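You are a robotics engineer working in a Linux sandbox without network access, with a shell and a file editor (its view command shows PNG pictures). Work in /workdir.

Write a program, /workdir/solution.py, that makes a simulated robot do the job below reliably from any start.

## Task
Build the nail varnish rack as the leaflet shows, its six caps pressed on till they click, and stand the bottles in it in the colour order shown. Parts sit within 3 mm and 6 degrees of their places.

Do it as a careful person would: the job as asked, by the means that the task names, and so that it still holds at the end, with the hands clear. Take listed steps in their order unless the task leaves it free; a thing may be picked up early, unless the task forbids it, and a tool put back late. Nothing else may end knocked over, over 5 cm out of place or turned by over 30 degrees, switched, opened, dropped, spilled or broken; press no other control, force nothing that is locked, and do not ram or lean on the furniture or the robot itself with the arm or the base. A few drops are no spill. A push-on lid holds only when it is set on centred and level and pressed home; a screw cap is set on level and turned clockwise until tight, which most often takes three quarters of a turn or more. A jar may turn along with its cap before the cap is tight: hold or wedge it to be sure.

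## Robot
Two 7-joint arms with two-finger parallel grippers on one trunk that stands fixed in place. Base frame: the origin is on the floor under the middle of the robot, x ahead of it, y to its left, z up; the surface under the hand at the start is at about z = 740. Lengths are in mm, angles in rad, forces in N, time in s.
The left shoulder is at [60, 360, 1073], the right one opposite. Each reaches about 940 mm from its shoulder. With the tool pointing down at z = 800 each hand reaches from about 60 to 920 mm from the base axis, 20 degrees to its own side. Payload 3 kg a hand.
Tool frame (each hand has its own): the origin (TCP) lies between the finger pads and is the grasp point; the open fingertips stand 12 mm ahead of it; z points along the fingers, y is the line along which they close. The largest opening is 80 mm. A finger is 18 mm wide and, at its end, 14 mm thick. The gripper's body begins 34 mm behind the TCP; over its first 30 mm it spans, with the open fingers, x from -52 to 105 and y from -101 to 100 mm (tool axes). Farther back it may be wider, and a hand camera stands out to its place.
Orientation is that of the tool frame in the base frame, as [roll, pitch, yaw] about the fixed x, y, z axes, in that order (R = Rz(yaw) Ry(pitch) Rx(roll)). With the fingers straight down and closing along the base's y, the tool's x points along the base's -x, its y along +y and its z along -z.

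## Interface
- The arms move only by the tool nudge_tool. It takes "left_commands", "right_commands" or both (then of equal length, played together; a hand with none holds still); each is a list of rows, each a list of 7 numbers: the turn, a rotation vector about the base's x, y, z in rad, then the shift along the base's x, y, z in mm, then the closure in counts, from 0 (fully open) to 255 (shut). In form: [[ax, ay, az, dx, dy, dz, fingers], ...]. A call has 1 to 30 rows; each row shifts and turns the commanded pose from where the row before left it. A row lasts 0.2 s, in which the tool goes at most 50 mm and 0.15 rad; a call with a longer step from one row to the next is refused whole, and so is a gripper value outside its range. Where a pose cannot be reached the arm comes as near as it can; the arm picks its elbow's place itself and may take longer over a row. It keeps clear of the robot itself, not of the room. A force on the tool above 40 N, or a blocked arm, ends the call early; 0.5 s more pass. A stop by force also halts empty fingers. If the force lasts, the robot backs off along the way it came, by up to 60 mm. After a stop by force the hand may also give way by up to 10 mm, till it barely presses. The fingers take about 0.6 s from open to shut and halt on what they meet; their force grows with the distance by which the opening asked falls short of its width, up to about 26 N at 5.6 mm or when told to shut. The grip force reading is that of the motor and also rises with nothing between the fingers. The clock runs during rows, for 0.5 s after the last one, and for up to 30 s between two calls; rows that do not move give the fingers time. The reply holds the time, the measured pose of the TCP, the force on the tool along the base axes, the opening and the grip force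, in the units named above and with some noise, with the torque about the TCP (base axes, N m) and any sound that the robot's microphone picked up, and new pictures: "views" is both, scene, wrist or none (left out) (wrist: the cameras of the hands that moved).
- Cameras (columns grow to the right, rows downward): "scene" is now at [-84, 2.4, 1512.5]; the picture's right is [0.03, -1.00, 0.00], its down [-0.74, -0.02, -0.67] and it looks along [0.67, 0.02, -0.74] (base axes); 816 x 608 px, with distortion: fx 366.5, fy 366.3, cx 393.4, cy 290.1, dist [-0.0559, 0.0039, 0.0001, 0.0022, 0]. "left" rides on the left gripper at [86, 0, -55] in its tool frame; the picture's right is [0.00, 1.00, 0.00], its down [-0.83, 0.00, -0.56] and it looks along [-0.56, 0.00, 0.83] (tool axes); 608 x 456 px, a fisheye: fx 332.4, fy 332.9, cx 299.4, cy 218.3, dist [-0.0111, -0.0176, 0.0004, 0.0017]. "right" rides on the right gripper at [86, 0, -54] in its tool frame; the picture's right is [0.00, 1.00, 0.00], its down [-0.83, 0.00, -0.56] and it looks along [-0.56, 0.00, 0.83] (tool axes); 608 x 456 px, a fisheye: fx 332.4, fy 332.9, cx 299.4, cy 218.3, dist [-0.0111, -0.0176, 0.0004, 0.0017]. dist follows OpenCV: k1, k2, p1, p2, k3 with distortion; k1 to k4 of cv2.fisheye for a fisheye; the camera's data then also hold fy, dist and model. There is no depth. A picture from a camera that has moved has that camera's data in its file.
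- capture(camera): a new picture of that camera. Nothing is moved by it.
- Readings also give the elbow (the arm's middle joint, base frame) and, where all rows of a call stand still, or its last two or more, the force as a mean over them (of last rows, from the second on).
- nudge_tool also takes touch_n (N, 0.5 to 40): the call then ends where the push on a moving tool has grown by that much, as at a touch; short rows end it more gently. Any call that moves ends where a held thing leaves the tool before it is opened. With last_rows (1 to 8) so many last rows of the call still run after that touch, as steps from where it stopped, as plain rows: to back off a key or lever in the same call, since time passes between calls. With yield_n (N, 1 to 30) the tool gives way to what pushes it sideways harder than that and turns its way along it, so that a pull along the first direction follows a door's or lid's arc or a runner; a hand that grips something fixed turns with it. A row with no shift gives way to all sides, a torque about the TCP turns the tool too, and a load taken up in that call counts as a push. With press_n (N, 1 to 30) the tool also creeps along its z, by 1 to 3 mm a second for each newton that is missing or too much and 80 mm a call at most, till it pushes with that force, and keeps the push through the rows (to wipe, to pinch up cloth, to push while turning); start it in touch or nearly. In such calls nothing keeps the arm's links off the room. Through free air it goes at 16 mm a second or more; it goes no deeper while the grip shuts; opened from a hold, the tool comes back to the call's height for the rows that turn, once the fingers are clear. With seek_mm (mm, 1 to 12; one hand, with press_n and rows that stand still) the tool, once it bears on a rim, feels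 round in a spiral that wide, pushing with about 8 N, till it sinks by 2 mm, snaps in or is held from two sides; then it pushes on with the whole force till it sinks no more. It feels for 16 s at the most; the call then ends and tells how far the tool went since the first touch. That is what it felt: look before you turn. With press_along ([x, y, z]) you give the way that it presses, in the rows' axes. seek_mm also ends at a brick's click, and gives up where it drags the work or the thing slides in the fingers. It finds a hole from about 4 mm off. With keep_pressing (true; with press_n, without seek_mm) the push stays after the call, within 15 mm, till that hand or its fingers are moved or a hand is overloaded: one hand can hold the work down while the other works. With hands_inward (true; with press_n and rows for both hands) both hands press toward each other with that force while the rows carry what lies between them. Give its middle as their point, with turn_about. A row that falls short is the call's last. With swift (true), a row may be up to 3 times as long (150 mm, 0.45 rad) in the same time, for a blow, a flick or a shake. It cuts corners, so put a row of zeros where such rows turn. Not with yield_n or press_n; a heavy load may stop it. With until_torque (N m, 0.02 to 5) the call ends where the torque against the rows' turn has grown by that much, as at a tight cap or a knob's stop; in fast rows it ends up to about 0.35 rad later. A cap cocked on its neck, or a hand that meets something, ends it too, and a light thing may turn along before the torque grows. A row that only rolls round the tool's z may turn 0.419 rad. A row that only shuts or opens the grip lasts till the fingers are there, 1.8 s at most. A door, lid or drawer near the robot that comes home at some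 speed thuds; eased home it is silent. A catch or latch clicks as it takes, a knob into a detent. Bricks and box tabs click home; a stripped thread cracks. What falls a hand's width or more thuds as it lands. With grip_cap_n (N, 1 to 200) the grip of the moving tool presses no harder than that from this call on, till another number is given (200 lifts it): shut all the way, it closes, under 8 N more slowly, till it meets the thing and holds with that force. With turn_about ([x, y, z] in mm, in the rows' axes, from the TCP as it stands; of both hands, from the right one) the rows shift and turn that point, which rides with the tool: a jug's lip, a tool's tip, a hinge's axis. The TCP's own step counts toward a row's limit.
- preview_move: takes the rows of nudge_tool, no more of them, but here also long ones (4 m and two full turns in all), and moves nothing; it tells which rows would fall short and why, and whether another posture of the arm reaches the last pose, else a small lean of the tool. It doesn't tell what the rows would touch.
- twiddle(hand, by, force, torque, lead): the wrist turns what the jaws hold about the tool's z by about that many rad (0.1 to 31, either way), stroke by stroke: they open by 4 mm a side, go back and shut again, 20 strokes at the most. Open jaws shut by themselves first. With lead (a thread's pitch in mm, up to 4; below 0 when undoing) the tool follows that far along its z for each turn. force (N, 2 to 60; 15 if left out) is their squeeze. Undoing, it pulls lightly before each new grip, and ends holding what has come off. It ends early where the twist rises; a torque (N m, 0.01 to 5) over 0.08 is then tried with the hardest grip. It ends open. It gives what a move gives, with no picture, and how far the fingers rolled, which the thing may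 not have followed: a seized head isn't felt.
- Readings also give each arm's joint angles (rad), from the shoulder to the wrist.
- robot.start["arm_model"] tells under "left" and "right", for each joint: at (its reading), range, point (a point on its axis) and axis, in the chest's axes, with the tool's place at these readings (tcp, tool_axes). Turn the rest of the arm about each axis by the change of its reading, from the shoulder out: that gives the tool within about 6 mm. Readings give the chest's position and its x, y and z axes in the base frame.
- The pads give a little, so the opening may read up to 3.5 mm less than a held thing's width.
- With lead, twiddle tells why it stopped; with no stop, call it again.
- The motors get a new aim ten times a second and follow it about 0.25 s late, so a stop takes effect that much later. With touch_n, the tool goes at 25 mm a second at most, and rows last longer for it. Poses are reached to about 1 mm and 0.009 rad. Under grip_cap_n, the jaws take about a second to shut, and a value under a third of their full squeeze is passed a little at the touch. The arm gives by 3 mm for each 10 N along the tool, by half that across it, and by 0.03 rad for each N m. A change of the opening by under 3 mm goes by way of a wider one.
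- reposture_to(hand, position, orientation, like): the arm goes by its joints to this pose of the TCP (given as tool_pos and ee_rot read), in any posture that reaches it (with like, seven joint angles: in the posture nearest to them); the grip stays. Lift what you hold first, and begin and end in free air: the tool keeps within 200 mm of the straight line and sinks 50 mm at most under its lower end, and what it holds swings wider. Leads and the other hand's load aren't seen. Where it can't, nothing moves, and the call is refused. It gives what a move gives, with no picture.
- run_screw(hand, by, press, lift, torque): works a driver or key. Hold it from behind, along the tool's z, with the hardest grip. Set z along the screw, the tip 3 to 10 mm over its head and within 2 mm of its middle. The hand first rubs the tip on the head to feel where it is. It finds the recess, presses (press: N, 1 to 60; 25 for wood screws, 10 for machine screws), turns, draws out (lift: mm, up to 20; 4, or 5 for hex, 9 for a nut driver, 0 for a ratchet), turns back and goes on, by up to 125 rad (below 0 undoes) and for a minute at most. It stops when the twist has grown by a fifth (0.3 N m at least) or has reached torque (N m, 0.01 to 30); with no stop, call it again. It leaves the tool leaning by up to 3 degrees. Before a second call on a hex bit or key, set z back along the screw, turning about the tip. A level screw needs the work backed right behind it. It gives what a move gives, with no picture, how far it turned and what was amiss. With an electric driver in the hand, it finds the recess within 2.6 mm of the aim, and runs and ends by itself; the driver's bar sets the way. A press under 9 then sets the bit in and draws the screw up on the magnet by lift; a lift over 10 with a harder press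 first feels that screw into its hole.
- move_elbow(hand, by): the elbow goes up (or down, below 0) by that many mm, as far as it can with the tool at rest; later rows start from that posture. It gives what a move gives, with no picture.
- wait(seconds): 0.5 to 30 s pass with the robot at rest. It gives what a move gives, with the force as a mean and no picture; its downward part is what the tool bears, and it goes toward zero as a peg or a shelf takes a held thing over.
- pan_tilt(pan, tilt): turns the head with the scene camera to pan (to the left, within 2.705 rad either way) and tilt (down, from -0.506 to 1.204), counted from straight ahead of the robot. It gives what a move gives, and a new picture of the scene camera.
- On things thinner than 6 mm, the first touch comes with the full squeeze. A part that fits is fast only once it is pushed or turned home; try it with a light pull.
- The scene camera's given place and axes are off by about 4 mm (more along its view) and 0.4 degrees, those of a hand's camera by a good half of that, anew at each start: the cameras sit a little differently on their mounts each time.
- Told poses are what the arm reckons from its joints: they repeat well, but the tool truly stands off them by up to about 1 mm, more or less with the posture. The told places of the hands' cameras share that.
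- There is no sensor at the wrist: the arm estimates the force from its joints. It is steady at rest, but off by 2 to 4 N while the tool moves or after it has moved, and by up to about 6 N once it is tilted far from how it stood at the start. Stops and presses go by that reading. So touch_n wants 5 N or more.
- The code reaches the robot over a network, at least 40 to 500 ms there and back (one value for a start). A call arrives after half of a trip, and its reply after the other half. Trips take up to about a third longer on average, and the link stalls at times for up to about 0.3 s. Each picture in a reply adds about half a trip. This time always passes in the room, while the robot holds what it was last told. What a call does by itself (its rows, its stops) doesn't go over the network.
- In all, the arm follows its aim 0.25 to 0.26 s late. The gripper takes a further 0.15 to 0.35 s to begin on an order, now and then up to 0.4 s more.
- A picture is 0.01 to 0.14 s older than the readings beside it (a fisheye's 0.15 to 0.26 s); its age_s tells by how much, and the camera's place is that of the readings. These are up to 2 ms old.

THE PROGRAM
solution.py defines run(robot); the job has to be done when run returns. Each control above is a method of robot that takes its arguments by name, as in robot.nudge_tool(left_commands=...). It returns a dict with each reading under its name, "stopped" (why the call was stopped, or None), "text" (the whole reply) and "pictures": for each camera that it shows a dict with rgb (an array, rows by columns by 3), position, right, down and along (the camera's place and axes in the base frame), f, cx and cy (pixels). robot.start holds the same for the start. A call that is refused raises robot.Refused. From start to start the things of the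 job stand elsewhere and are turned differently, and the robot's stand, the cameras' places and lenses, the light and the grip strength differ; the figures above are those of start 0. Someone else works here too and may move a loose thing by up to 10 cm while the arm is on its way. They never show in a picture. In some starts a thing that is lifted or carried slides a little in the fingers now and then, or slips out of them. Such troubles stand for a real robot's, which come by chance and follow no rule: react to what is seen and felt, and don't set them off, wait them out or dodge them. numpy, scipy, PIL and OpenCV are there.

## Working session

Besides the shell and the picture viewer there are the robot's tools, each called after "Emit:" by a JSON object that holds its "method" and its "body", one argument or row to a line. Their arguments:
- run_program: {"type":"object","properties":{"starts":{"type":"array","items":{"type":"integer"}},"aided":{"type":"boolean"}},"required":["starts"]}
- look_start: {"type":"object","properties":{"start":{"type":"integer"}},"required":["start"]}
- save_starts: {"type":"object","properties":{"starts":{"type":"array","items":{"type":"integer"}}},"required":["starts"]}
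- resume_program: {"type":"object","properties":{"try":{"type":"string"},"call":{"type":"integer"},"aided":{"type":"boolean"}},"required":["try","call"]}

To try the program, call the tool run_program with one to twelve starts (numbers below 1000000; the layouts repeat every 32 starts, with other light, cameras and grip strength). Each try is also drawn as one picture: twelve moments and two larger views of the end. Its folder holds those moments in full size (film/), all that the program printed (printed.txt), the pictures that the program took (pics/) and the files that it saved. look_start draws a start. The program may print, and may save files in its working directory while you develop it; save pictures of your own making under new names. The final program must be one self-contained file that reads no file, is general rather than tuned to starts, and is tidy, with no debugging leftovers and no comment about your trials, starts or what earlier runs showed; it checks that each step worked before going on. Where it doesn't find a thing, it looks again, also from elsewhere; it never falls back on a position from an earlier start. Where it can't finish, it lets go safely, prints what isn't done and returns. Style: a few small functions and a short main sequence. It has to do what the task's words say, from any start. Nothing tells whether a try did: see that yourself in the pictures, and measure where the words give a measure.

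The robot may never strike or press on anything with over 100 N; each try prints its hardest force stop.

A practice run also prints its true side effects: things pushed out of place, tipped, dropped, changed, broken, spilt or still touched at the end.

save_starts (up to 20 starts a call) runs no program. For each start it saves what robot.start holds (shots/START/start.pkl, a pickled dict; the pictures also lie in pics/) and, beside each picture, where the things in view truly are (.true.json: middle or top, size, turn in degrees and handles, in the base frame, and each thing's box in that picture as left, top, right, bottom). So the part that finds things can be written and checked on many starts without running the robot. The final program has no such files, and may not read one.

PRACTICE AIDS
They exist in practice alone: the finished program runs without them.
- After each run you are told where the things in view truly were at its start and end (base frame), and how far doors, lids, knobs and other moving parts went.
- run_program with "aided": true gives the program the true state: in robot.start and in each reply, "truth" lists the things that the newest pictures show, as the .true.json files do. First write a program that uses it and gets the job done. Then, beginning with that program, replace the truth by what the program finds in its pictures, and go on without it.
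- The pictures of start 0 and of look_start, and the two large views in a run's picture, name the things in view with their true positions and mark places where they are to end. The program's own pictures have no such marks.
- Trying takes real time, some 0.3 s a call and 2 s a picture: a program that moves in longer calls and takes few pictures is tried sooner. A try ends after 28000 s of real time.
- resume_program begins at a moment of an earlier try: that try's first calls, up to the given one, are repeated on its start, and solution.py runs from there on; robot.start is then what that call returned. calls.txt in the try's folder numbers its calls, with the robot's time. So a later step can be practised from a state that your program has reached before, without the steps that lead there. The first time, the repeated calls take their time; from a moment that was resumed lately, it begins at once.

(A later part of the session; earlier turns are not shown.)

```bash
cd /workdir && cat src/s1_shapes.py src/s2_vision.py
```

```text
"""Builds the nail varnish rack and stands the bottles in it in the leaflet's colour order.

Lengths are in mm and angles in rad. A pose is a 4 x 4 matrix in the robot's base frame. A thing's own
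frame lies in the middle of its foot, with x from the rack's front to its back, y to the left and z up.
"""
import collections
import copy
import functools
import itertools
from dataclasses import dataclass, field

import cv2
import numpy as np
from numpy.linalg import inv, norm
from scipy.spatial.transform import Rotation

DEG = np.pi / 180
UP = np.array([0.0, 0.0, 1.0])
TABLE_Z = 740.0
HANDS = ("left", "right")

# The leaflet: rows from the lowest shelf up, each from left to right.
ROWS = (("red", "orange", "yellow"), ("green", "teal", "blue"), ("purple", "pink", "white"))
HUES = {"red": 358, "orange": 26, "gold": 43, "yellow": 50, "green": 112, "teal": 181, "blue": 226,
        "purple": 277, "pink": 330}
STEPS = ((-46, 26), (0, 54), (46, 82))  # a side's steps: middle and height
SLOTS = (88, -88)
WELLS = (48, 0, -48)
PLATE, SLOT_TOP, PIN, SHELF_TOP, WELL_FLOOR, MAT_TOP = 10, 22, 22, 13, 4, 6


# ---------------------------------------------------------------- poses

def shift(x=0.0, y=0.0, z=0.0):
    pose = np.eye(4)
    pose[:3, 3] = x, y, z
    return pose


def turn(x=0.0, y=0.0, z=0.0):
    pose = np.eye(4)
    pose[:3, :3] = cv2.Rodrigues(np.array([x, y, z], float))[0]
    return pose


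DOWN = turn(y=np.pi)  # the tool with its fingers down and its camera toward the robot


def carry(pose, points):
    return points @ pose[:3, :3].T + pose[:3, 3]


def heading(pose):
    return np.arctan2(pose[1, 0], pose[0, 0])


def rotation_between(a, b):
    return Rotation.from_matrix(b[:3, :3] @ a[:3, :3].T).as_rotvec()


def unit(vectors):
    return vectors / (norm(vectors, axis=-1, keepdims=True) + 1e-12)


def wrap(angle, middle=0.0):
    return (angle - middle + np.pi) % (2 * np.pi) - np.pi + middle


# ---------------------------------------------------------------- shapes

class Shape:
    """Boxes (x, y, half x, half y, foot, top), turned parts (x, y, [(z, radius), ...]) and the rims of
    holes (x, y, z, radius). `step` is the spacing of the points on its edges."""

    def __init__(self, boxes=(), turned=(), rims=(), step=4.0):
        self.boxes = [np.array([[x - a, y - b, foot], [x + a, y + b, top]], float) for x, y, a, b, foot, top in boxes]
        self.turned = [(np.array([x, y, 0.0]), np.array(profile, float)) for x, y, profile in turned]
        self.step = step
        self.hulls = [np.array(list(itertools.product(*box.T))) for box in self.boxes]
        for axis, profile in self.turned:
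            rings = [self.arc(axis, (z, r, 0), (z, r, 2 * np.pi))[:, :3] for z, r in profile]
            self.hulls += [np.vstack(pair) for pair in zip(rings, rings[1:])]
        self.corners = np.vstack(self.hulls)
        self.low, self.high = self.corners.min(0), self.corners.max(0)
        self.middle = (self.low + self.high) / 2
        self.radius = norm(self.corners - self.middle, axis=1).max()
        circles = [self.arc(np.array([x, y, 0.0]), (z, r, 0), (z, r, 2 * np.pi)) for x, y, z, r in rims]
        self.edges = np.vstack([np.zeros((0, 6)), *circles, *self.box_edges()])

    def spaced(self, a, b, length):
        count = max(1, round(length / self.step))
        return a + np.outer((np.arange(count) + 0.5) / count, np.subtract(b, a))

    def arc(self, axis, a, b):
        """Points and tangents on a turned surface between two places (z, radius, angle)."""
        dz, dr, da = np.subtract(b, a)
        z, r, angle = self.spaced(a, b, norm([dz, dr, da * a[1]])).T
        c, s = np.cos(angle), np.sin(angle)
        return np.c_[axis + np.c_[r * c, r * s, z], unit(np.c_[dr * c - da * r * s, dr * s + da * r * c, dz + 0 * z])]

    def box_edges(self):
        """Points and tangents on the outer edges of the united boxes."""
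        for corners in self.hulls[:len(self.boxes)]:
            for a, b in itertools.combinations(corners, 2):
                if np.count_nonzero(a != b) == 1:
                    points = self.spaced(a, b, norm(b - a))
                    around = np.array(list(itertools.product((-0.1, 0.1), repeat=3)))
                    points = points[self.holds(points[:, None] + around).sum(1) == 2]
                    yield np.c_[points, np.tile(unit(b - a), (len(points), 1))]

    def holds(self, points, margin=0.0):
        inside = np.zeros(points.shape[:-1], bool)
        for low, high in self.boxes:
            inside |= ((points > low - margin) & (points < high + margin)).all(-1)
        for axis, profile in self.turned:
            z = points[..., 2]
            near = norm((points - axis)[..., :2], axis=-1) < np.interp(z, *profile.T) + margin
            inside |= near & (z > profile[0, 0] - margin) & (z < profile[-1, 0] + margin)
        return inside

    def crossed(self, points, eye):
        """Which of the lines from points to `eye` pass through the shape."""
        lines, crossed = eye - points + 1e-9, np.zeros(len(points), bool)
        for index, hull in enumerate(self.hulls):
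            inset = 0.15 * (index < len(self.boxes))
            ends = (np.array([hull.min(0) + inset, hull.max(0) - inset])[:, None] - points) / lines
            enters, leaves = ends.min(0).max(1).clip(0), ends.max(0).min(1).clip(None, 1)
            hit = np.flatnonzero(enters < leaves)
            if not inset and len(hit):
                hit = hit[self.holds(points[hit] + np.linspace(enters[hit], leaves[hit], 12)[..., None] * lines[hit], -0.3).any(0)]
            crossed[hit] = True
        return crossed

    def outline(self, eye):
        """The edges, and the silhouette of the turned parts as seen from `eye`."""
        parts = [self.edges]
        for axis, profile in self.turned:
            x, y, z = eye - axis
            dz, dr = np.diff(profile, axis=0).T
            grazing = np.arccos(np.clip((profile[:-1, 1] + dr / dz * (z - profile[:-1, 0])) / (np.hypot(x, y) + 1e-9), -1, 1))
            angles = np.r_[np.pi * (z < profile[0, 0]), grazing, np.pi * (z > profile[-1, 0])]
            path = np.c_[np.repeat(profile, 2, axis=0), np.repeat(angles, 2)[1:-1]]
            for a, b in zip(path, path[1:]):
                if abs(a[2] - b[2]) > 0.1 or (a[0] != b[0] and 0 < a[2] < np.pi):
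                    for side in (1, -1):
                        parts.append(self.arc(axis, *(np.array([a, b]) * (1, 1, side) + (0, 0, np.arctan2(y, x)))))
        return np.vstack(parts)


def slot_walls(y):
    return [(0, y + dy, 73, 1.6, 5, SLOT_TOP) for dy in (-7.5, 7.5)] + [(x, y, 1.5, 9.05, 5, SLOT_TOP) for x in (-71.5, 71.5)]


SHAPES = {
    "mat": Shape([(0, 0, 150, 389.5, 0, MAT_TOP)], step=12),
    "leaflet": Shape([(0.2, 0, 0.2, 210, 0, 296), (-0.2, -132.5, 0.2, 46.5, 10, 78)], step=8),
    "base": Shape([(0, 0, 80, 108, 0, PLATE - 1), *slot_walls(SLOTS[0]), *slot_walls(SLOTS[1])], step=5),
    "side": Shape([(x, 0, 23, 4.9, 0, z) for x, z in STEPS],
                  [(x, 0, [(z, 3), (z + PIN - 1.5, 3), (z + PIN, 2)]) for x, z in STEPS], step=3),
    "shelf": Shape([(0, 0, 22, 103, 0, SHELF_TOP)], step=3.5,
                   rims=[(0, y, SHELF_TOP, 16.1) for y in WELLS] + [(0, y, SHELF_TOP, 3.75) for y in SLOTS]),
    "cap": Shape(turned=[(0, 0, [(0, 8), (11.6, 8), (14, 6)])], rims=[(0, 0, 0, 3.75)], step=1),
    "bottle": Shape(turned=[(0, 0, [(0, 13.7), (1.5, 14.9), (32.5, 14.9), (39, 9.6), (73.5, 8.5), (75.6, 7.5)])],
                    rims=[(0, 0, 39, 9.6)], step=2.5),
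}


@functools.cache
def hand_shape(gap):
    """The fingers and the palm, in the tool frame."""
    fingers = [(0, side * (gap / 2 + thick / 2), wide, thick / 2, foot, top) for side in (1, -1)
               for wide, thick, foot, top in ((9, 14, -8, 12.2), (10, 20, -16, -8), (10.5, 26.5, -34, -16))]
    return Shape(fingers + [(0, 0, 24, 102, -50, -34), (0, 0, 31, 102, -100, -50)], step=50)


@dataclass(eq=False)
class Thing:
    kind: str
    colour: str = ""
    pose: np.ndarray = None
    shape: Shape = None
    seat: np.ndarray = None  # its pose on the base, once it is a part of the rack
    views: list = field(default_factory=list)  # the last pictures that show it where it is
    failed: list = field(default_factory=list)  # tool poses that didn't get hold of it

    def __post_init__(self):
        self.shape = self.shape or SHAPES[self.kind]

    def __str__(self):
        return f"{self.colour} {self.kind}".strip()

    def at(self, pose):
        return Thing(self.kind, self.colour, pose, self.shape)

    @property
    def middle(self):
        return carry(self.pose, self.shape.middle)


# ---------------------------------------------------------------- pictures

MOUNT = shift(86, 0, -54.3) @ turn(y=-34.35 * DEG) @ turn(z=90 * DEG)  # a hand camera in its tool frame


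class View:
    """A picture with its camera's lens and pose, and the hand that is in the way."""

    def __init__(self, picture, pose=None, hand=None):
        if pose is None:
            pose = shift(*picture["position"])
            pose[:3, :3] = np.transpose([picture[axis] for axis in ("right", "down", "along")])
        self.pose, self.hand, self.rgb = pose, hand, np.asarray(picture["rgb"], np.uint8)
        self.focal = np.array([picture["f"], picture.get("fy", picture["f"])])
        self.centre = np.array([picture["cx"], picture["cy"]])
        self.dist = np.r_[picture.get("dist", ()), np.zeros(5)]
        self.fisheye = picture.get("model") == "fisheye"

    @property
    def eye(self):
        return self.pose[:3, 3]

    def moved(self, pose):
        view = copy.copy(self)
        view.pose, view.hand = pose, None
        return view

    def pixels(self, points):
        q, k = (points - self.eye) @ self.pose[:3, :3], self.dist
        if self.fisheye:
            r = np.hypot(q[..., 0], q[..., 1]) + 1e-9
            angle = np.minimum(np.arctan2(r, q[..., 2]), 1.4)
            flat = q[..., :2] * (angle * np.polyval([*k[3::-1], 1], angle ** 2) / r)[..., None]
        else:
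            flat = np.clip(q[..., :2] / np.maximum(q[..., 2:], 1), -1.6, 1.6)
            r2, skew = (flat ** 2).sum(-1, keepdims=True), k[[3, 2]]
            flat = flat * (np.polyval([k[4], k[1], k[0], 1], r2) + 2 * (flat @ skew)[..., None]) + r2 * skew
        return flat * self.focal + self.centre

    def shows(self, pixels):
        inside = ((pixels > 3) & (pixels < np.array(self.rgb.shape[1::-1]) - 4)).all(-1)
        return inside & (norm(pixels - self.centre, axis=-1) < (self.focal[0] * 0.95 if self.fisheye else np.inf))

    def hidden(self, points, things):
        """Which points have one of the things between them and the camera."""
        rays, hidden = unit(self.eye - points), np.zeros(len(points), bool)
        for thing in [*things, *([self.hand] if self.hand else [])]:
            near = np.flatnonzero(~hidden & (norm(np.cross(thing.middle - points, rays), axis=1) < thing.shape.radius))
            hidden[near] = thing.shape.crossed(carry(inv(thing.pose), points[near] + rays[near]), carry(inv(thing.pose), self.eye))
        return hidden

    def outline(self, things, others):
        """The points and tangents of the things' edges that this view shows."""
        points, tangents = [], []
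        for thing in things:
            edges = thing.shape.outline(carry(inv(thing.pose), self.eye))
            points.append(carry(thing.pose, edges[:, :3]))
            tangents.append(edges[:, 3:] @ thing.pose[:3, :3].T)
        points, tangents = np.vstack(points), np.vstack(tangents)
        keep = self.shows(self.pixels(points)) & (norm(np.cross(unit(points - self.eye), tangents), axis=1) > 0.3)
        keep[keep] = ~self.hidden(points[keep], [*things, *others])
        return points[keep], tangents[keep]

    def likeness(self, colour):
        """How much each pixel looks like the colour, from 0 to 1."""
        rgb = cv2.GaussianBlur(np.float32(self.rgb), (0, 0), 0.7) + 1
        grey = rgb[::4, ::4].reshape(-1, 3)
        grey = grey[(grey.min(1) > 0.72 * grey.max(1)) & (grey.max(1) > 40)]
        hue, saturation, value = cv2.split(cv2.cvtColor(rgb / np.median(grey, axis=0), cv2.COLOR_RGB2HSV))
        if colour == "black":
            return ramp(value, 0.45, 0.25) * ramp(value * saturation, 0.2, 0.1)
        if colour == "white":
            return ramp(value, 0.35, 0.9) * ramp(saturation, 0.3, 0.15)
        near = ramp(abs((hue - HUES[colour] + 180) % 360 - 180), *((11, 5) if 20 < HUES[colour] < 60 else (18, 10)))
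        vivid = ramp(saturation, 0.25, 0.4) if colour == "pink" else ramp(saturation, 0.55, 0.75)
        return near * np.maximum(vivid * ramp(value * saturation, 0.14, 0.3), ramp(value * saturation, 0.6, 0.8))

    def free_of(self, things):
        """A mask of the pixels that show neither the things nor the hand."""
        grid = np.indices(self.rgb.shape[1::-1]).T
        mask = np.ascontiguousarray(self.shows(grid), np.uint8)
        for thing in [*things, *([self.hand] if self.hand else [])]:
            for hull in thing.shape.hulls:
                if thing.shape.boxes and len(hull) == 8:
                    faces = [np.linspace(hull[face], hull[np.roll(face, -1)], 8, axis=1).reshape(-1, 3) for face in BOX_FACES]
                else:
                    faces = [hull[cv2.convexHull(np.float32(self.pixels(carry(thing.pose, hull))), returnPoints=False)[:, 0]]]
                for face in faces:
                    cv2.fillPoly(mask, [np.int32(self.pixels(carry(thing.pose, face)).round())], 0)
        return np.float32(cv2.erode(mask, np.ones((5, 5))))


BOX_FACES = np.array([[0, 1, 3, 2], [4, 5, 7, 6], [0, 1, 5, 4], [2, 3, 7, 6], [0, 2, 6, 4], [1, 3, 7, 5]])
LIGHT = np.float32(np.linspace(0, 1, 256) ** 2.2)  # blurred edges keep their place only in linear light
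CONTRASTS = np.float32([[0.33, 0.34, 0.33], [1.2, -1.2, 0], [0.7, 0.7, -1.4]])  # brightness and two of colour


def ramp(values, nothing, full):
    return np.clip((values - nothing) / (full - nothing), 0, 1)


def sample(image, pixels):
    return cv2.remap(image, np.float32(pixels), None, cv2.INTER_LINEAR, borderMode=cv2.BORDER_REPLICATE)


# ---------------------------------------------------------------- fitting shapes to the edges in pictures

FINE = 0.5  # px between the samples across an edge


def edge_profiles(view, things, others, frame, spread):
    """For each edge point in sight: how it moves across its edge with the pose, and the contrast there."""
    points, tangents = view.outline(things, others)
    if len(points) < 4:
        return None
    pixels = view.pixels(points)
    along = unit(view.pixels(points + 0.1 * tangents) - pixels)
    across = along[:, ::-1] * (1, -1)
    axes = frame[:3, :3].T
    motions = [*axes, *(np.cross(axis, points - frame[:3, 3]) for axis in axes)]
    slopes = np.transpose([((view.pixels(points + 1e-3 * m) - pixels) * across).sum(1) * 1e3 for m in motions]) * spread
    line = pixels[:, None] + np.arange(-62, 63)[:, None] * FINE * across[:, None]
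    image = cv2.LUT(view.rgb, LIGHT)
    light = np.mean([sample(image, line + d * along[:, None]) for d in (-1.5, 0, 1.5)], axis=0)
    colours, level = light @ CONTRASTS.T, cv2.dilate(light.max(-1), np.ones((1, 17)))[:, 2:-2] + 0.005
    return slopes, 50 * norm(colours[:, 4:] + colours[:, 3:-1] - colours[:, 1:-3] - colours[:, :-4], axis=-1) / level ** 0.55


def likeliest_move(slopes, contrast, offset):
    """A random search for the move that lays the most points on edges."""
    strength = contrast / (contrast + 6)
    strength = np.float32(strength * contrast / (cv2.dilate(contrast, np.ones((1, 9))) + 1e-6))
    random, best = np.random.default_rng(0), np.zeros(6)
    rows, reach = np.arange(len(slopes))[::1 + len(slopes) // 500], np.median(norm(slopes, axis=1))
    for blur in (0.3, 0.2, 0.15, 0.1, 0.07, 0.05, 0.03, 0.02):
        soft = cv2.GaussianBlur(strength, (0, 1), max(1.0, blur * reach / FINE))
        sizes = np.where(random.random((800, 6)) < 0.2 + 2 * blur, 1.6, 3 * blur) * np.linspace(0, 1, 800)[:, None] ** 0.5
        moves = best + sizes * random.standard_normal(sizes.shape)
        columns = np.clip(np.rint(moves @ slopes[rows].T / FINE).astype(int) + soft.shape[1] // 2, 0, soft.shape[1] - 1)
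        best = moves[np.argmax(soft[rows, columns].mean(1) * (1 - 0.008 * ((moves + offset) ** 2).sum(1)))]
    return best


def nearest_edges(contrast, expected):
    """The place (px) and strength (0 to 1) of the best edge near each expected place."""
    before, here, after = contrast[:, :-2], contrast[:, 1:-1], contrast[:, 2:]
    between = 0.5 * (after - before) / np.maximum(2 * here - before - after, 1e-3)
    places = (np.arange(here.shape[1]) - here.shape[1] // 2 + np.clip(between, -0.5, 0.5)) * FINE
    strength = (here >= before) * (here > after) * here ** 2 / (here ** 2 + 16)
    best = np.arange(len(here)), np.argmax(strength * np.exp(-((places - expected[:, None]) / 2.5) ** 2), axis=1)
    return places[best], strength[best]


def fit(things, views, others, spread, frame=None, rounds=3, search=2):
    """Fits things, as one rigid body, to pictures. `spread` tells how far they may be off along and about the
    axes of `frame`. Gives the move that corrects their poses and the share of their edges that was found."""
    frame = shift(*things[0].middle) if frame is None else frame
    spread = np.array(spread) * (1, 1, 1, DEG, DEG, DEG)
    offset, move, share = np.zeros(6), np.eye(4), 0.0
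    for count in range(rounds):
        moved = [thing.at(move @ thing.pose) for thing in things]
        profiles = [p for p in (edge_profiles(view, moved, others, frame, spread) for view in views) if p]
        if not profiles:
            return move, 0.0
        slopes, contrast = (np.vstack(part) for part in zip(*profiles))
        step = likeliest_move(slopes, contrast, offset) if count < search else np.zeros(6)
        for _ in range(6):
            places, strength = nearest_edges(contrast, slopes @ step)
            weights = strength / (1 + ((places - slopes @ step) / 1.2) ** 2) ** 2
            step = np.linalg.solve((slopes.T * weights) @ slopes + np.eye(6), slopes.T @ (weights * places) - offset)
        offset, share = offset + step, weights.sum() / (len(weights) + 4)
        move = frame @ shift(*(offset * spread)[:3]) @ turn(*(offset * spread)[3:]) @ inv(frame)
    return move, share


PAD_CORNERS = ((8.7, 1.5, 10.0), (8.7, 9.4, 10.2), (10.5, 8.4, -5.6), (8.7, 7.55, -5.9), (-6.5, 7.15, -6.2), (-8, 0.8, -5.3))


def pad_edges(gap):
    """The outline of the two black finger pads, as a thing in the tool frame."""
    shape = Shape([(0, 0, 0.1, 0.1, 0, 0.1)], step=0.7)
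    shape.edges = np.zeros((0, 6))
    for side in (1, -1):
        corners = (np.array(PAD_CORNERS) + (0, gap / 2, 0)) * (1, side, 1)
        for a, b in zip(corners, corners[1:]):
            points = shape.spaced(a, b, norm(b - a))[1:-1]
            shape.edges = np.r_[shape.edges, np.c_[points, np.tile(unit(b - a), (len(points), 1))]]
    return Thing("pads", pose=np.eye(4), shape=shape)


def camera_mount(views):
    """Where a hand's camera truly sits, from how it sees the pads of the open fingers."""
    fitted = []
    for y, z in itertools.product((-2.5, 0, 2.5), (-4, 0, 4)):
        guess = MOUNT @ shift(0, y, z)
        move, share = fit([pad_edges(80)], [view.moved(guess) for view in views], [], (2, 2, 2, 0.01, 0.01, 0.05), guess)
        fitted.append((share, inv(move) @ guess))
    return max(fitted, key=lambda pair: pair[0])[1]
```

```bash
cd /workdir && cat src/s3_find.py src/s4_plan.py
```

```text
# ---------------------------------------------------------------- finding things

CELL = 3.0  # of the maps of the table


def resting(kind, *rotation):
    """The pose of a turned thing that rests with its middle over the origin."""
    shape, pose = SHAPES[kind], turn(*rotation)
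    return shift(*-carry(pose, shape.middle)[:2], -carry(pose, shape.corners)[:, 2].min()) @ pose


RESTS = {kind: [resting(kind)] for kind in SHAPES}
RESTS["bottle"] += [resting("bottle", 0, np.pi / 2)]
RESTS["cap"] += [resting("cap", 0, np.pi / 2), resting("cap", 0, np.pi)]
RESTS["side"] += [resting("side", np.pi / 2), resting("side", -np.pi / 2)]


def ground(mat, points):
    """The height of the mat or the table under points."""
    return TABLE_Z + MAT_TOP * (abs(carry(inv(mat.pose), points)) < mat.shape.high)[..., :2].all(-1)


def slack(mat, thing, sideways, about):
    """How far a loose thing's pose may be off; across the mat's edge it may lean too."""
    corners = carry(thing.pose, thing.shape.corners)
    leaning = np.ptp(ground(mat, corners + 3 * unit(corners - thing.middle))) > 0
    return (sideways, sideways, 3, 3, 3, about) if leaning else (sideways, sideways, 0.3, 0.1, 0.1, about)


def refit(things, views, others, spread, **options):
    """Moves things to where the pictures show them, and gives the share of their edges that was found."""
    move, share = fit(things, views, [other for other in others if other not in things], spread, **options)
    for thing in things:
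        thing.pose = move @ thing.pose
    return share


def nearest_views(views, thing, count=4):
    showing = [view for view in views if view.shows(view.pixels(thing.middle))]
    return sorted(showing, key=lambda view: norm(view.eye - thing.middle))[:count]


class Search:
    """Looks for things in an area of the table, in those parts of some pictures that nothing known explains."""

    def __init__(self, views, known, low, high):
        self.views, self.known = views, list(known)
        self.masks = [view.free_of(known) for view in views]
        self.grid = np.dstack(np.meshgrid(*(np.arange(a, b, CELL) for a, b in zip(low, high)), 0.0, indexing="ij"))
        self.places, self.colours = {}, {}

    def claim(self, thing):
        self.known.append(thing)
        self.masks = [mask * view.free_of([thing]) for mask, view in zip(self.masks, self.views)]
        return thing

    def chart(self, what, z):
        """A map of a colour at height z, or of the edges there as complex numbers that tell their direction."""
        total, weights = 0, 0.02
        for view, mask in zip(self.views, self.masks):
            if (view, z) not in self.places:
                self.places[view, z] = np.float32(view.pixels(self.grid + z * UP))
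            if (view, what) not in self.colours:
                self.colours[view, what] = np.float32(view.rgb) @ CONTRASTS.T if what == "edges" else view.likeness(what)
            flat = sample(self.colours[view, what], self.places[view, z])
            if what == "edges":
                flat = ((cv2.Sobel(flat, -1, 0, 1) + 1j * cv2.Sobel(flat, -1, 1, 0)) ** 2).sum(-1)
                flat = -flat / (abs(flat) + 40 ** 2)
            weight = sample(mask, self.places[view, z]) / np.float32(1 + (norm((self.grid - view.eye)[..., :2], axis=-1) / (view.eye[2] - z)) ** 4)
            total, weights = total + weight * flat, weights + weight
        return total / weights

    def peaks(self, marks, rest, step, count):
        """The poses, with their scores, in which a resting thing's marks (map, points, values) match best."""
        best, headings = np.full(self.grid.shape[:2], -1.0), np.zeros(self.grid.shape[:2])
        for angle in np.arange(0, 2 * np.pi - 1e-6, step):
            score = 0
            for chart, points, values in marks:
                cells = np.rint(carry(turn(z=angle), points)[:, :2] / CELL).astype(int)
                size = abs(cells).max() + 3
                kernel = np.zeros((2 * size + 1,) * 2, complex)
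                np.add.at(kernel, tuple(cells.T + size), values * (np.exp(2j * angle) if np.iscomplexobj(chart) else 1))
                for part in (np.real, np.imag)[:1 + np.iscomplexobj(chart)]:
                    score += cv2.filter2D(np.float32(part(chart)), -1, cv2.GaussianBlur(np.float32(part(kernel)), (0, 0), 1),
                                          borderType=cv2.BORDER_CONSTANT)
            headings[score > best], best = angle, np.maximum(best, score)
        for _ in range(count):
            cell = np.unravel_index(np.argmax(best), best.shape)
            yield best[cell], shift(*self.grid[cell]) @ turn(z=headings[cell]) @ rest
            best[norm(self.grid - self.grid[cell], axis=-1) < 14] = -1

    def by_edges(self, kind, rest, count):
        eye = View({"rgb": np.zeros((99, 99, 3)), "f": 100, "cx": 50, "cy": 50}, shift(z=1e4) @ turn(x=np.pi))
        points, tangents = eye.outline([Thing(kind, pose=rest)], [])
        heights, marks = (points[:, 2] + 4) // 28, []
        keep = points[:, 2] > 3
        for height in np.unique(heights[keep]):
            here = keep & (heights == height)
            if here.sum() > 8:
                marks.append((self.chart("edges", TABLE_Z + 4 + np.median(points[here, 2]).round()), points[here],
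                              (tangents[here, 0] + 1j * tangents[here, 1]) ** 2 / keep.sum()))
        return list(self.peaks(marks, rest, 5 * DEG, count))

    def by_colours(self, kind, colour, rest, count):
        marks, standing = [], rest[2, 2] > 0.9
        around = np.array([turn(z=angle)[:3, 1] for angle in np.arange(0, 6.2, np.pi / 6 if standing else np.pi)])
        patches = [(colour, 7, 8)] if kind == "cap" else [(colour, 12, 15), (colour, 24, 15), ("black", 48, 8), ("black", 66, 8)]
        for what, z, radius in patches:
            middle = carry(rest, z * UP)
            points = middle + np.vstack([0.4 * radius * around, (radius + 12) * around])
            marks.append((self.chart(what, TABLE_Z + 3 + middle[2].round()), points,
                          np.repeat((1, -0.7), len(around)) / len(around) / len(patches)))
        return list(self.peaks(marks, rest, 2 * np.pi if standing else 15 * DEG, count))

    def guesses(self, kind, colour, count):
        if kind == "bottle":
            scored = [guess for rest in RESTS[kind] for guess in self.by_colours(kind, colour, rest, count)]
            yield from sorted(scored, key=lambda guess: -guess[0])
        elif kind == "cap":
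            yield from self.by_colours(kind, colour, RESTS[kind][0], count)
        else:
            for rest in RESTS[kind]:
                yield from self.by_edges(kind, rest, 3 * count)

    def taken(self, thing):
        return any(other.shape.holds(carry(inv(other.pose), thing.middle), 5) for other in self.known)

    def find(self, kind, colour, count, mat):
        """Up to so many things of a kind, each fitted to the pictures."""
        found, doubtful = [], []
        for score, pose in self.guesses(kind, colour, count + 6):
            thing = Thing(kind, colour, shift(z=ground(mat, pose[:3, 3])) @ pose)
            if score < 0.2 or self.taken(thing):
                continue
            thing.views = nearest_views(self.views, thing)
            share = refit([thing], thing.views, self.known, slack(mat, thing, 3, 4))
            thing.note = (round(score, 2), round(share, 2), len(doubtful))  # DEV
            if share > 0.45 and share + score > 0.95 and not self.taken(thing):
                found.append(self.claim(thing))
            elif share > 0.25 and share + score > 0.7:
                doubtful.append((share + score, thing))
            if len(found) == count:
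                break
        for _, thing in sorted(doubtful, key=lambda pair: -pair[0]):
            if len(found) < count and not self.taken(thing):
                found.append(self.claim(thing))
        return found


def find_mat(views):
    (_, pose), = Search(views, [], (350, -750), (1050, 750)).by_edges("mat", np.eye(4), 1)
    mat = Thing("mat", pose=shift(z=TABLE_Z) @ pose @ turn(z=np.pi * (pose[0, 0] < 0)))
    return mat if refit([mat], views, [], (4, 4, 0.02, 0.002, 0.002, 2)) > 0.25 else None


def find_leaflet(views, mat):
    """The leaflet leans behind the mat's left half."""
    fitted = []
    for y in range(250, 430, 25):
        leaflet = Thing("leaflet", pose=mat.pose @ shift(180, y, 5) @ turn(y=0.5))
        fitted.append((refit([leaflet], views, [], (8, 12, 0.5, 0.1, 0.3, 2)), leaflet))
    return max(fitted, key=lambda pair: pair[0])[1]


def settled(mat, thing):
    """The pose of a thing once it has fallen into the nearest way of resting."""
    rest = max(RESTS[thing.kind], key=lambda rest: rest[2, :3] @ thing.pose[2, :3])
    up = thing.pose[:3, :3] @ rest[2, :3]
    level = turn(*unit(np.cross(up, UP)) * np.arccos(min(up[2], 1))) @ thing.pose @ inv(rest)
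    return shift(*thing.middle[:2], ground(mat, thing.middle)) @ turn(z=heading(level)) @ rest
# ---------------------------------------------------------------- planning

SHOULDERS = {"left": np.array([60.0, 360, 1073]), "right": np.array([60.0, -360, 1073])}
PLAY = 12  # by how much the jaws open wider than what they take
HANDLING = 3.0  # the cost of one pick and place


def posture(hand, poses):
    """For tool poses, with the elbow up: the middles of the balls that cover the wrist and forearm, the roll of
    the tool, and the strain on the arm, which is infinite where it can't reach."""
    shoulder, x, z = SHOULDERS[hand], poses[:, :3, 0], poses[:, :3, 2]
    flange = poses[:, :3, 3] - 207 * z
    forearm, square = unit((flange - shoulder) * (1, 1, 0)), 1
    for _ in range(3):
        axis = unit(np.cross(z, forearm))
        link = np.cross(axis, z)
        wrist = flange - 88 * link
        stretch, out = norm(wrist - shoulder, axis=1), unit((wrist - shoulder) * (1, 1, 0))
        slope = (np.arcsin((shoulder - wrist)[:, 2] / stretch)
                 + np.arccos(np.minimum((stretch ** 2 + 392.8 ** 2 - 326.6 ** 2) / (2 * stretch * 392.8), 1)))[:, None]
        forearm = out * np.cos(slope - 0.15) - UP * np.sin(slope - 0.15)
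        square = np.minimum(square, (axis * np.cross(out, UP)).sum(1))
    to_elbow = UP * np.sin(slope) - out * np.cos(slope)
    balls = [flange + 55 * z, flange, wrist - 70 * axis, wrist, wrist + 70 * axis, wrist + 100 * to_elbow, wrist + 200 * to_elbow]
    easy = -np.sign(shoulder[1]) * np.pi / 4
    roll = wrap(np.arctan2((x * axis).sum(1), -(x * link).sum(1)), easy)
    strain = 1.5 * ramp(stretch, 685, 714) + ramp(square, 0.7, 0.3) + 0.03 * roll ** 2 + ramp(abs(roll - easy), 2.3, 2.65)
    reached = (stretch < 714) & (stretch > 300) & (square > 0.3) & (abs(roll - easy) < 2.65)
    return np.stack(balls, 1), roll, np.where(reached, strain, np.inf)


@functools.cache
def hand_points(gap):
    """Points on the surface of the hand and its camera."""
    camera = Shape([(79, 0, 20, 23, -90, -44), (83, 0, 24, 23, -90, -56)], step=50)
    points = []
    for low, high in hand_shape(gap).boxes + camera.boxes:
        box = np.array(list(itertools.product(*(np.linspace(a, b, int((b - a) / 8) + 2) for a, b in zip(low, high)))))
        points.append(box[((box == low) & (1, 1, 0) | (box == high)).any(1)])
    return np.float32(np.vstack(points))


BALL = np.float32([turn(z=2.4 * i)[:3, :3] @ turn(y=1.5 * (i / 60) ** 0.5)[:3, 2] * -58 for i in range(60)])


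def world_hulls(things):
    return [carry(thing.pose, hull) for thing in things for hull in thing.shape.hulls]


def room_hulls(mat, leaflet, sides):
    """The mat, the walls, the shirts, the leaflet on its stand and the low rails that the sides stand in."""
    walls = Shape([(670, 0, 300, 1500, 0, 900), (0, -945, 900, 300, 0, 900), (0, 950, 500, 300, 0, 60)], step=500)
    rails = Shape([(0, 0, 48, 10, 0, 8)], step=50)
    board = [carry(leaflet.pose, np.array([[0, y, z] for y in (-212, 212) for z in (up, up + 4)])) for up in range(0, 300, 4)]
    return (world_hulls([mat, Thing("walls", pose=mat.pose, shape=walls), *(Thing("rails", pose=s.pose, shape=rails) for s in sides)])
            + [np.r_[strip, strip + (200, 0, 0)] for strip in board])


class Terrain:
    """Height maps of what the hand has to keep off, widened by a small, a middling and a large margin."""

    ORIGIN = np.array([0, -1000])

    def __init__(self, hulls):
        self.maps = np.zeros((3, 1200, 2000), np.int16)
        for hull in sorted(hulls, key=lambda hull: hull[:, 2].max()):
            outline = cv2.convexHull(np.int32((hull[:, :2] - self.ORIGIN).round())[:, ::-1].copy())
            top = round(hull[:, 2].max() - TABLE_Z)
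            for heights, margin in zip(self.maps, (2, 5, 10)):
                cv2.fillConvexPoly(heights, outline, top)
                cv2.polylines(heights, [outline], True, top, 2 * margin if top > MAT_TOP + 1 else 2)

    def headroom(self, points):
        """How high each set of points is above each map."""
        cells = np.clip(np.int32(points[..., :2] - self.ORIGIN + 0.5), 0, np.array(self.maps.shape[1:]) - 1)
        cells = cells[..., 0] * self.maps.shape[2] + cells[..., 1]
        return np.array([(points[..., 2] - heights.take(cells)).min(-1) for heights in self.maps]) - TABLE_Z

    def hand_room(self, hand, poses, gap, load=np.zeros((0, 3))):
        poses = np.float32(poses)
        points = np.float32(np.r_[hand_points(round(gap)), load]) @ poses[:, :3, :3].transpose(0, 2, 1) + poses[:, None, :3, 3]
        arm = (posture(hand, poses)[0][:, :, None] + BALL).reshape(len(poses), -1, 3)
        return np.minimum(self.headroom(points), self.headroom(arm)[2])

    def cost(self, hand, poses, gap):
        """How awkward tool poses are; infinite where the arm can't reach or would touch something."""
        cost = posture(hand, poses)[2] + (np.arccos(np.minimum(-poses[:, 2, 2], 1)) / 0.55) ** 2
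        reached = np.isfinite(cost)
        if reached.any():
            room = self.hand_room(hand, poses[reached], gap)
            cost[reached] += np.select(room < 0.7, (np.inf, 3, 0.8))
        return cost

    def free_spots(self, mat, radius, count):
        """Level places with room around them, best those that both hands reach with ease."""
        room = cv2.distanceTransform(np.uint8(self.maps[0] <= MAT_TOP + 1), cv2.DIST_L2, 3)
        spots = np.array(list(itertools.product(range(int(mat.pose[0, 3]) - 330, 720, 10), range(-400, 401, 10), [0])))
        around = spots[:, None] + (radius + 12) * np.array([[1, 1, 0], [1, -1, 0], [-1, 1, 0], [-1, -1, 0]])
        room = room[tuple((spots[:, :2] - self.ORIGIN).T)] - radius
        score = np.minimum(room, 100) - 0.2 * norm(spots - (480, 0, 0), axis=1)
        score[(room < 12) | (np.ptp(ground(mat, around), axis=1) > 0) & (radius < 100)] = -np.inf
        for _ in range(count):
            spot = spots[np.argmax(score)]
            if np.isfinite(score.max()):
                yield shift(*spot[:2], ground(mat, spot))
            score[norm(spots - spot, axis=1) < 130] = -np.inf


def grasps(points, width, tilts, aheads=(0,), spins=(0,), cost=0.0):
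    """Tool poses in a thing's frame, each with the width between the jaws and a cost; the first are the best."""
    return [(shift(*point) @ turn(z=spin * DEG) @ DOWN @ turn(y=tilt * DEG) @ shift(z=-ahead), width,
             cost + 0.03 * norm(np.subtract(point, points[0])) + 0.04 * (ahead - aheads[0]) ** 2)
            for point, spin, ahead in itertools.product(points, spins, aheads) for tilt in {*tilts, *np.negative(tilts)}]


GRASPS = {
    "base": grasps([(x, 88, 16) for x in (0, -40, 40)], 18, (0, 10, 20), (8, 11), (0, 180)),
    "side": grasps([(33, 0, 76)], 10, (0, 10, 20, 30), (4,), (0, 180)),
    "shelf": grasps([(0, y, 6.5) for y in (0, -24, 24, -48, 48)], 44, (0, 10, 20, 30), (7.5, 10, 12), (90,)),
    "cap": grasps([(0, 0, 7)], 16, (0, 10, 20, 30, 40, 50, 60, 75, 90, 105, 120, 135, 150, 165, 180), (7, 9.5, 12, 13)),
    "bottle": grasps([(0, 0, 57)], 18, (0, 10, 20, 30, 45, 55, 70, 90), (0, 8)) + grasps([(0, 0, 17)], 30, (75, 90, 105, 120, 130), (2, 7), cost=0.2),
}
SYMMETRY = {"base": 2, "side": 1, "shelf": 2, "cap": 24, "bottle": 24}


def levelled(thing):
    """The thing's pose; a round thing's is spun so that its y is level."""
    pose = thing.pose
    return pose @ turn(z=np.arctan2(pose[2, 1], pose[2, 0]) if abs(pose[2, 2]) < 0.99 else -heading(pose)) if thing.colour else pose


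def grasp_costs(terrain, kind, pose):
    """For each hand and grasp, the least cost of holding a thing in a pose, and the tool's pose for that."""
    holds, widths, extras = (np.array(part) for part in zip(*GRASPS[kind]))
    tools = np.array([pose @ turn(z=2 * np.pi * i / SYMMETRY[kind]) @ holds for i in range(SYMMETRY[kind])])
    costs = np.full((len(HANDS), *tools.shape[:2]), np.inf)
    for cost, hand in zip(costs, HANDS):
        for width in set(widths):
            usable = (tools[..., 2, 2] < -0.6) & (abs(tools[..., 2, 1]) < 0.22) & (widths == width)
            cost[usable] = terrain.cost(hand, tools[usable], width + PLAY) + 20 * tools[usable][:, 2, 1] ** 2
    return costs.min(1) + extras / 2, tools[costs.argmin(1), np.arange(len(holds))]


@dataclass
class Transfer:
    hand: str
    width: float
    grasp: np.ndarray  # the tool in the thing's frame
    target: np.ndarray  # the thing's pose afterwards
    final: bool
    cost: float


def plan(terrain, thing, goals, relays=()):
    """The first pick and place of the easiest way to one of the goals, with changes of grip at relays."""
    costs, tools = (np.array(part) for part in zip(*(grasp_costs(terrain, thing.kind, pose) for pose in (levelled(thing), *goals, *relays))))
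    for tool in thing.failed:
        costs += 3 * np.exp(-(norm((tools - tool)[..., :3, :] / (0.5, 0.5, 0.5, 30), axis=(-2, -1)) ** 2))
    pairs = costs[:, None] + costs + HANDLING
    steps, remaining = pairs.min((2, 3)), np.r_[np.inf, np.zeros(len(goals)), np.full(len(relays), np.inf)]
    for _ in range(4):
        remaining[1:] = np.minimum(remaining, (steps + remaining).min(1))[1:]
    stop = np.argmin(steps[0] + remaining)
    if np.isinf(steps[0, stop] + remaining[stop]):
        return None
    hand, index = np.unravel_index(np.argmin(pairs[0, stop]), costs.shape[1:])
    grasp = inv(thing.pose) @ tools[0, hand, index]
    return Transfer(HANDS[hand], GRASPS[thing.kind][index][1], grasp, tools[stop, hand, index] @ inv(grasp),
                    stop <= len(goals), steps[0, stop] + remaining[stop])


def relay_poses(kind, spots, upright=False):
    """Poses in which a thing can be put down. A cap that is let go leaning a little falls into place."""
    rests = RESTS[kind][:1 if upright or kind == "side" else 2]
    rests = rests + [resting(kind, 0, tilt * DEG) for tilt in (18, 105) if kind == "cap" and not upright]
    turns = [1 if SYMMETRY[kind] > 2 and rest[2, 2] > 0.99 else 8 for rest in rests]
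    return [spot @ turn(z=2 * np.pi * i / count) @ rest for spot in spots for rest, count in zip(rests, turns) for i in range(count)]


def sweep(hand, start, goal, step):
    """Tool poses on the straight way from start to goal, rolling the way that the wrist can."""
    ends = []
    for pose, roll in zip((start, goal), posture(hand, np.array([start, goal]))[1]):
        lean = unit(np.cross(pose[:3, 2], UP)) * np.arccos(min(-pose[2, 2], 1))
        x, y, _ = pose[:3, 3] - SHOULDERS[hand]
        ends.append(np.r_[pose[:3, 3], lean, wrap(heading(turn(*-lean) @ pose @ DOWN), np.arctan2(y, x) + roll)])
    way = ends[1] - ends[0]
    count = int(max(norm(way[:3]) / step, (norm(way[3:6]) + abs(way[6])) / 0.14)) + 1
    return [shift(*at[:3]) @ turn(*at[3:6]) @ turn(z=at[6]) @ DOWN for at in np.linspace(*ends, count + 1)[1:]]


def raised(pose, z):
    return shift(z=max(0, z - pose[2, 3])) @ pose


def route(terrain, hand, start, goal, gap, load):
    """The corners of the lowest clear way from start to goal: up, across and down."""
    routes = []
    for detour in (0, 80, 160):
        corners = [shift(*detour * unit((np.array([450, 0, 0]) - pose[:3, 3]) * (1, 1, 0))) @ pose for pose in (start, goal) if detour]
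        corners = [start, *corners, goal]
        poses = np.array([start] + [pose for a, b in zip(corners, corners[1:]) for pose in sweep(hand, a, b, 12)])
        z = (poses[:, 2, 3] - terrain.hand_room(hand, poses, gap, load)[2]).max() + 15
        routes.append((max(z, min(start[2, 3], goal[2, 3])) + detour, [raised(pose, min(z, 1100)) for pose in corners] + [goal]))
    return min(routes, key=lambda pair: pair[0])[1]
```

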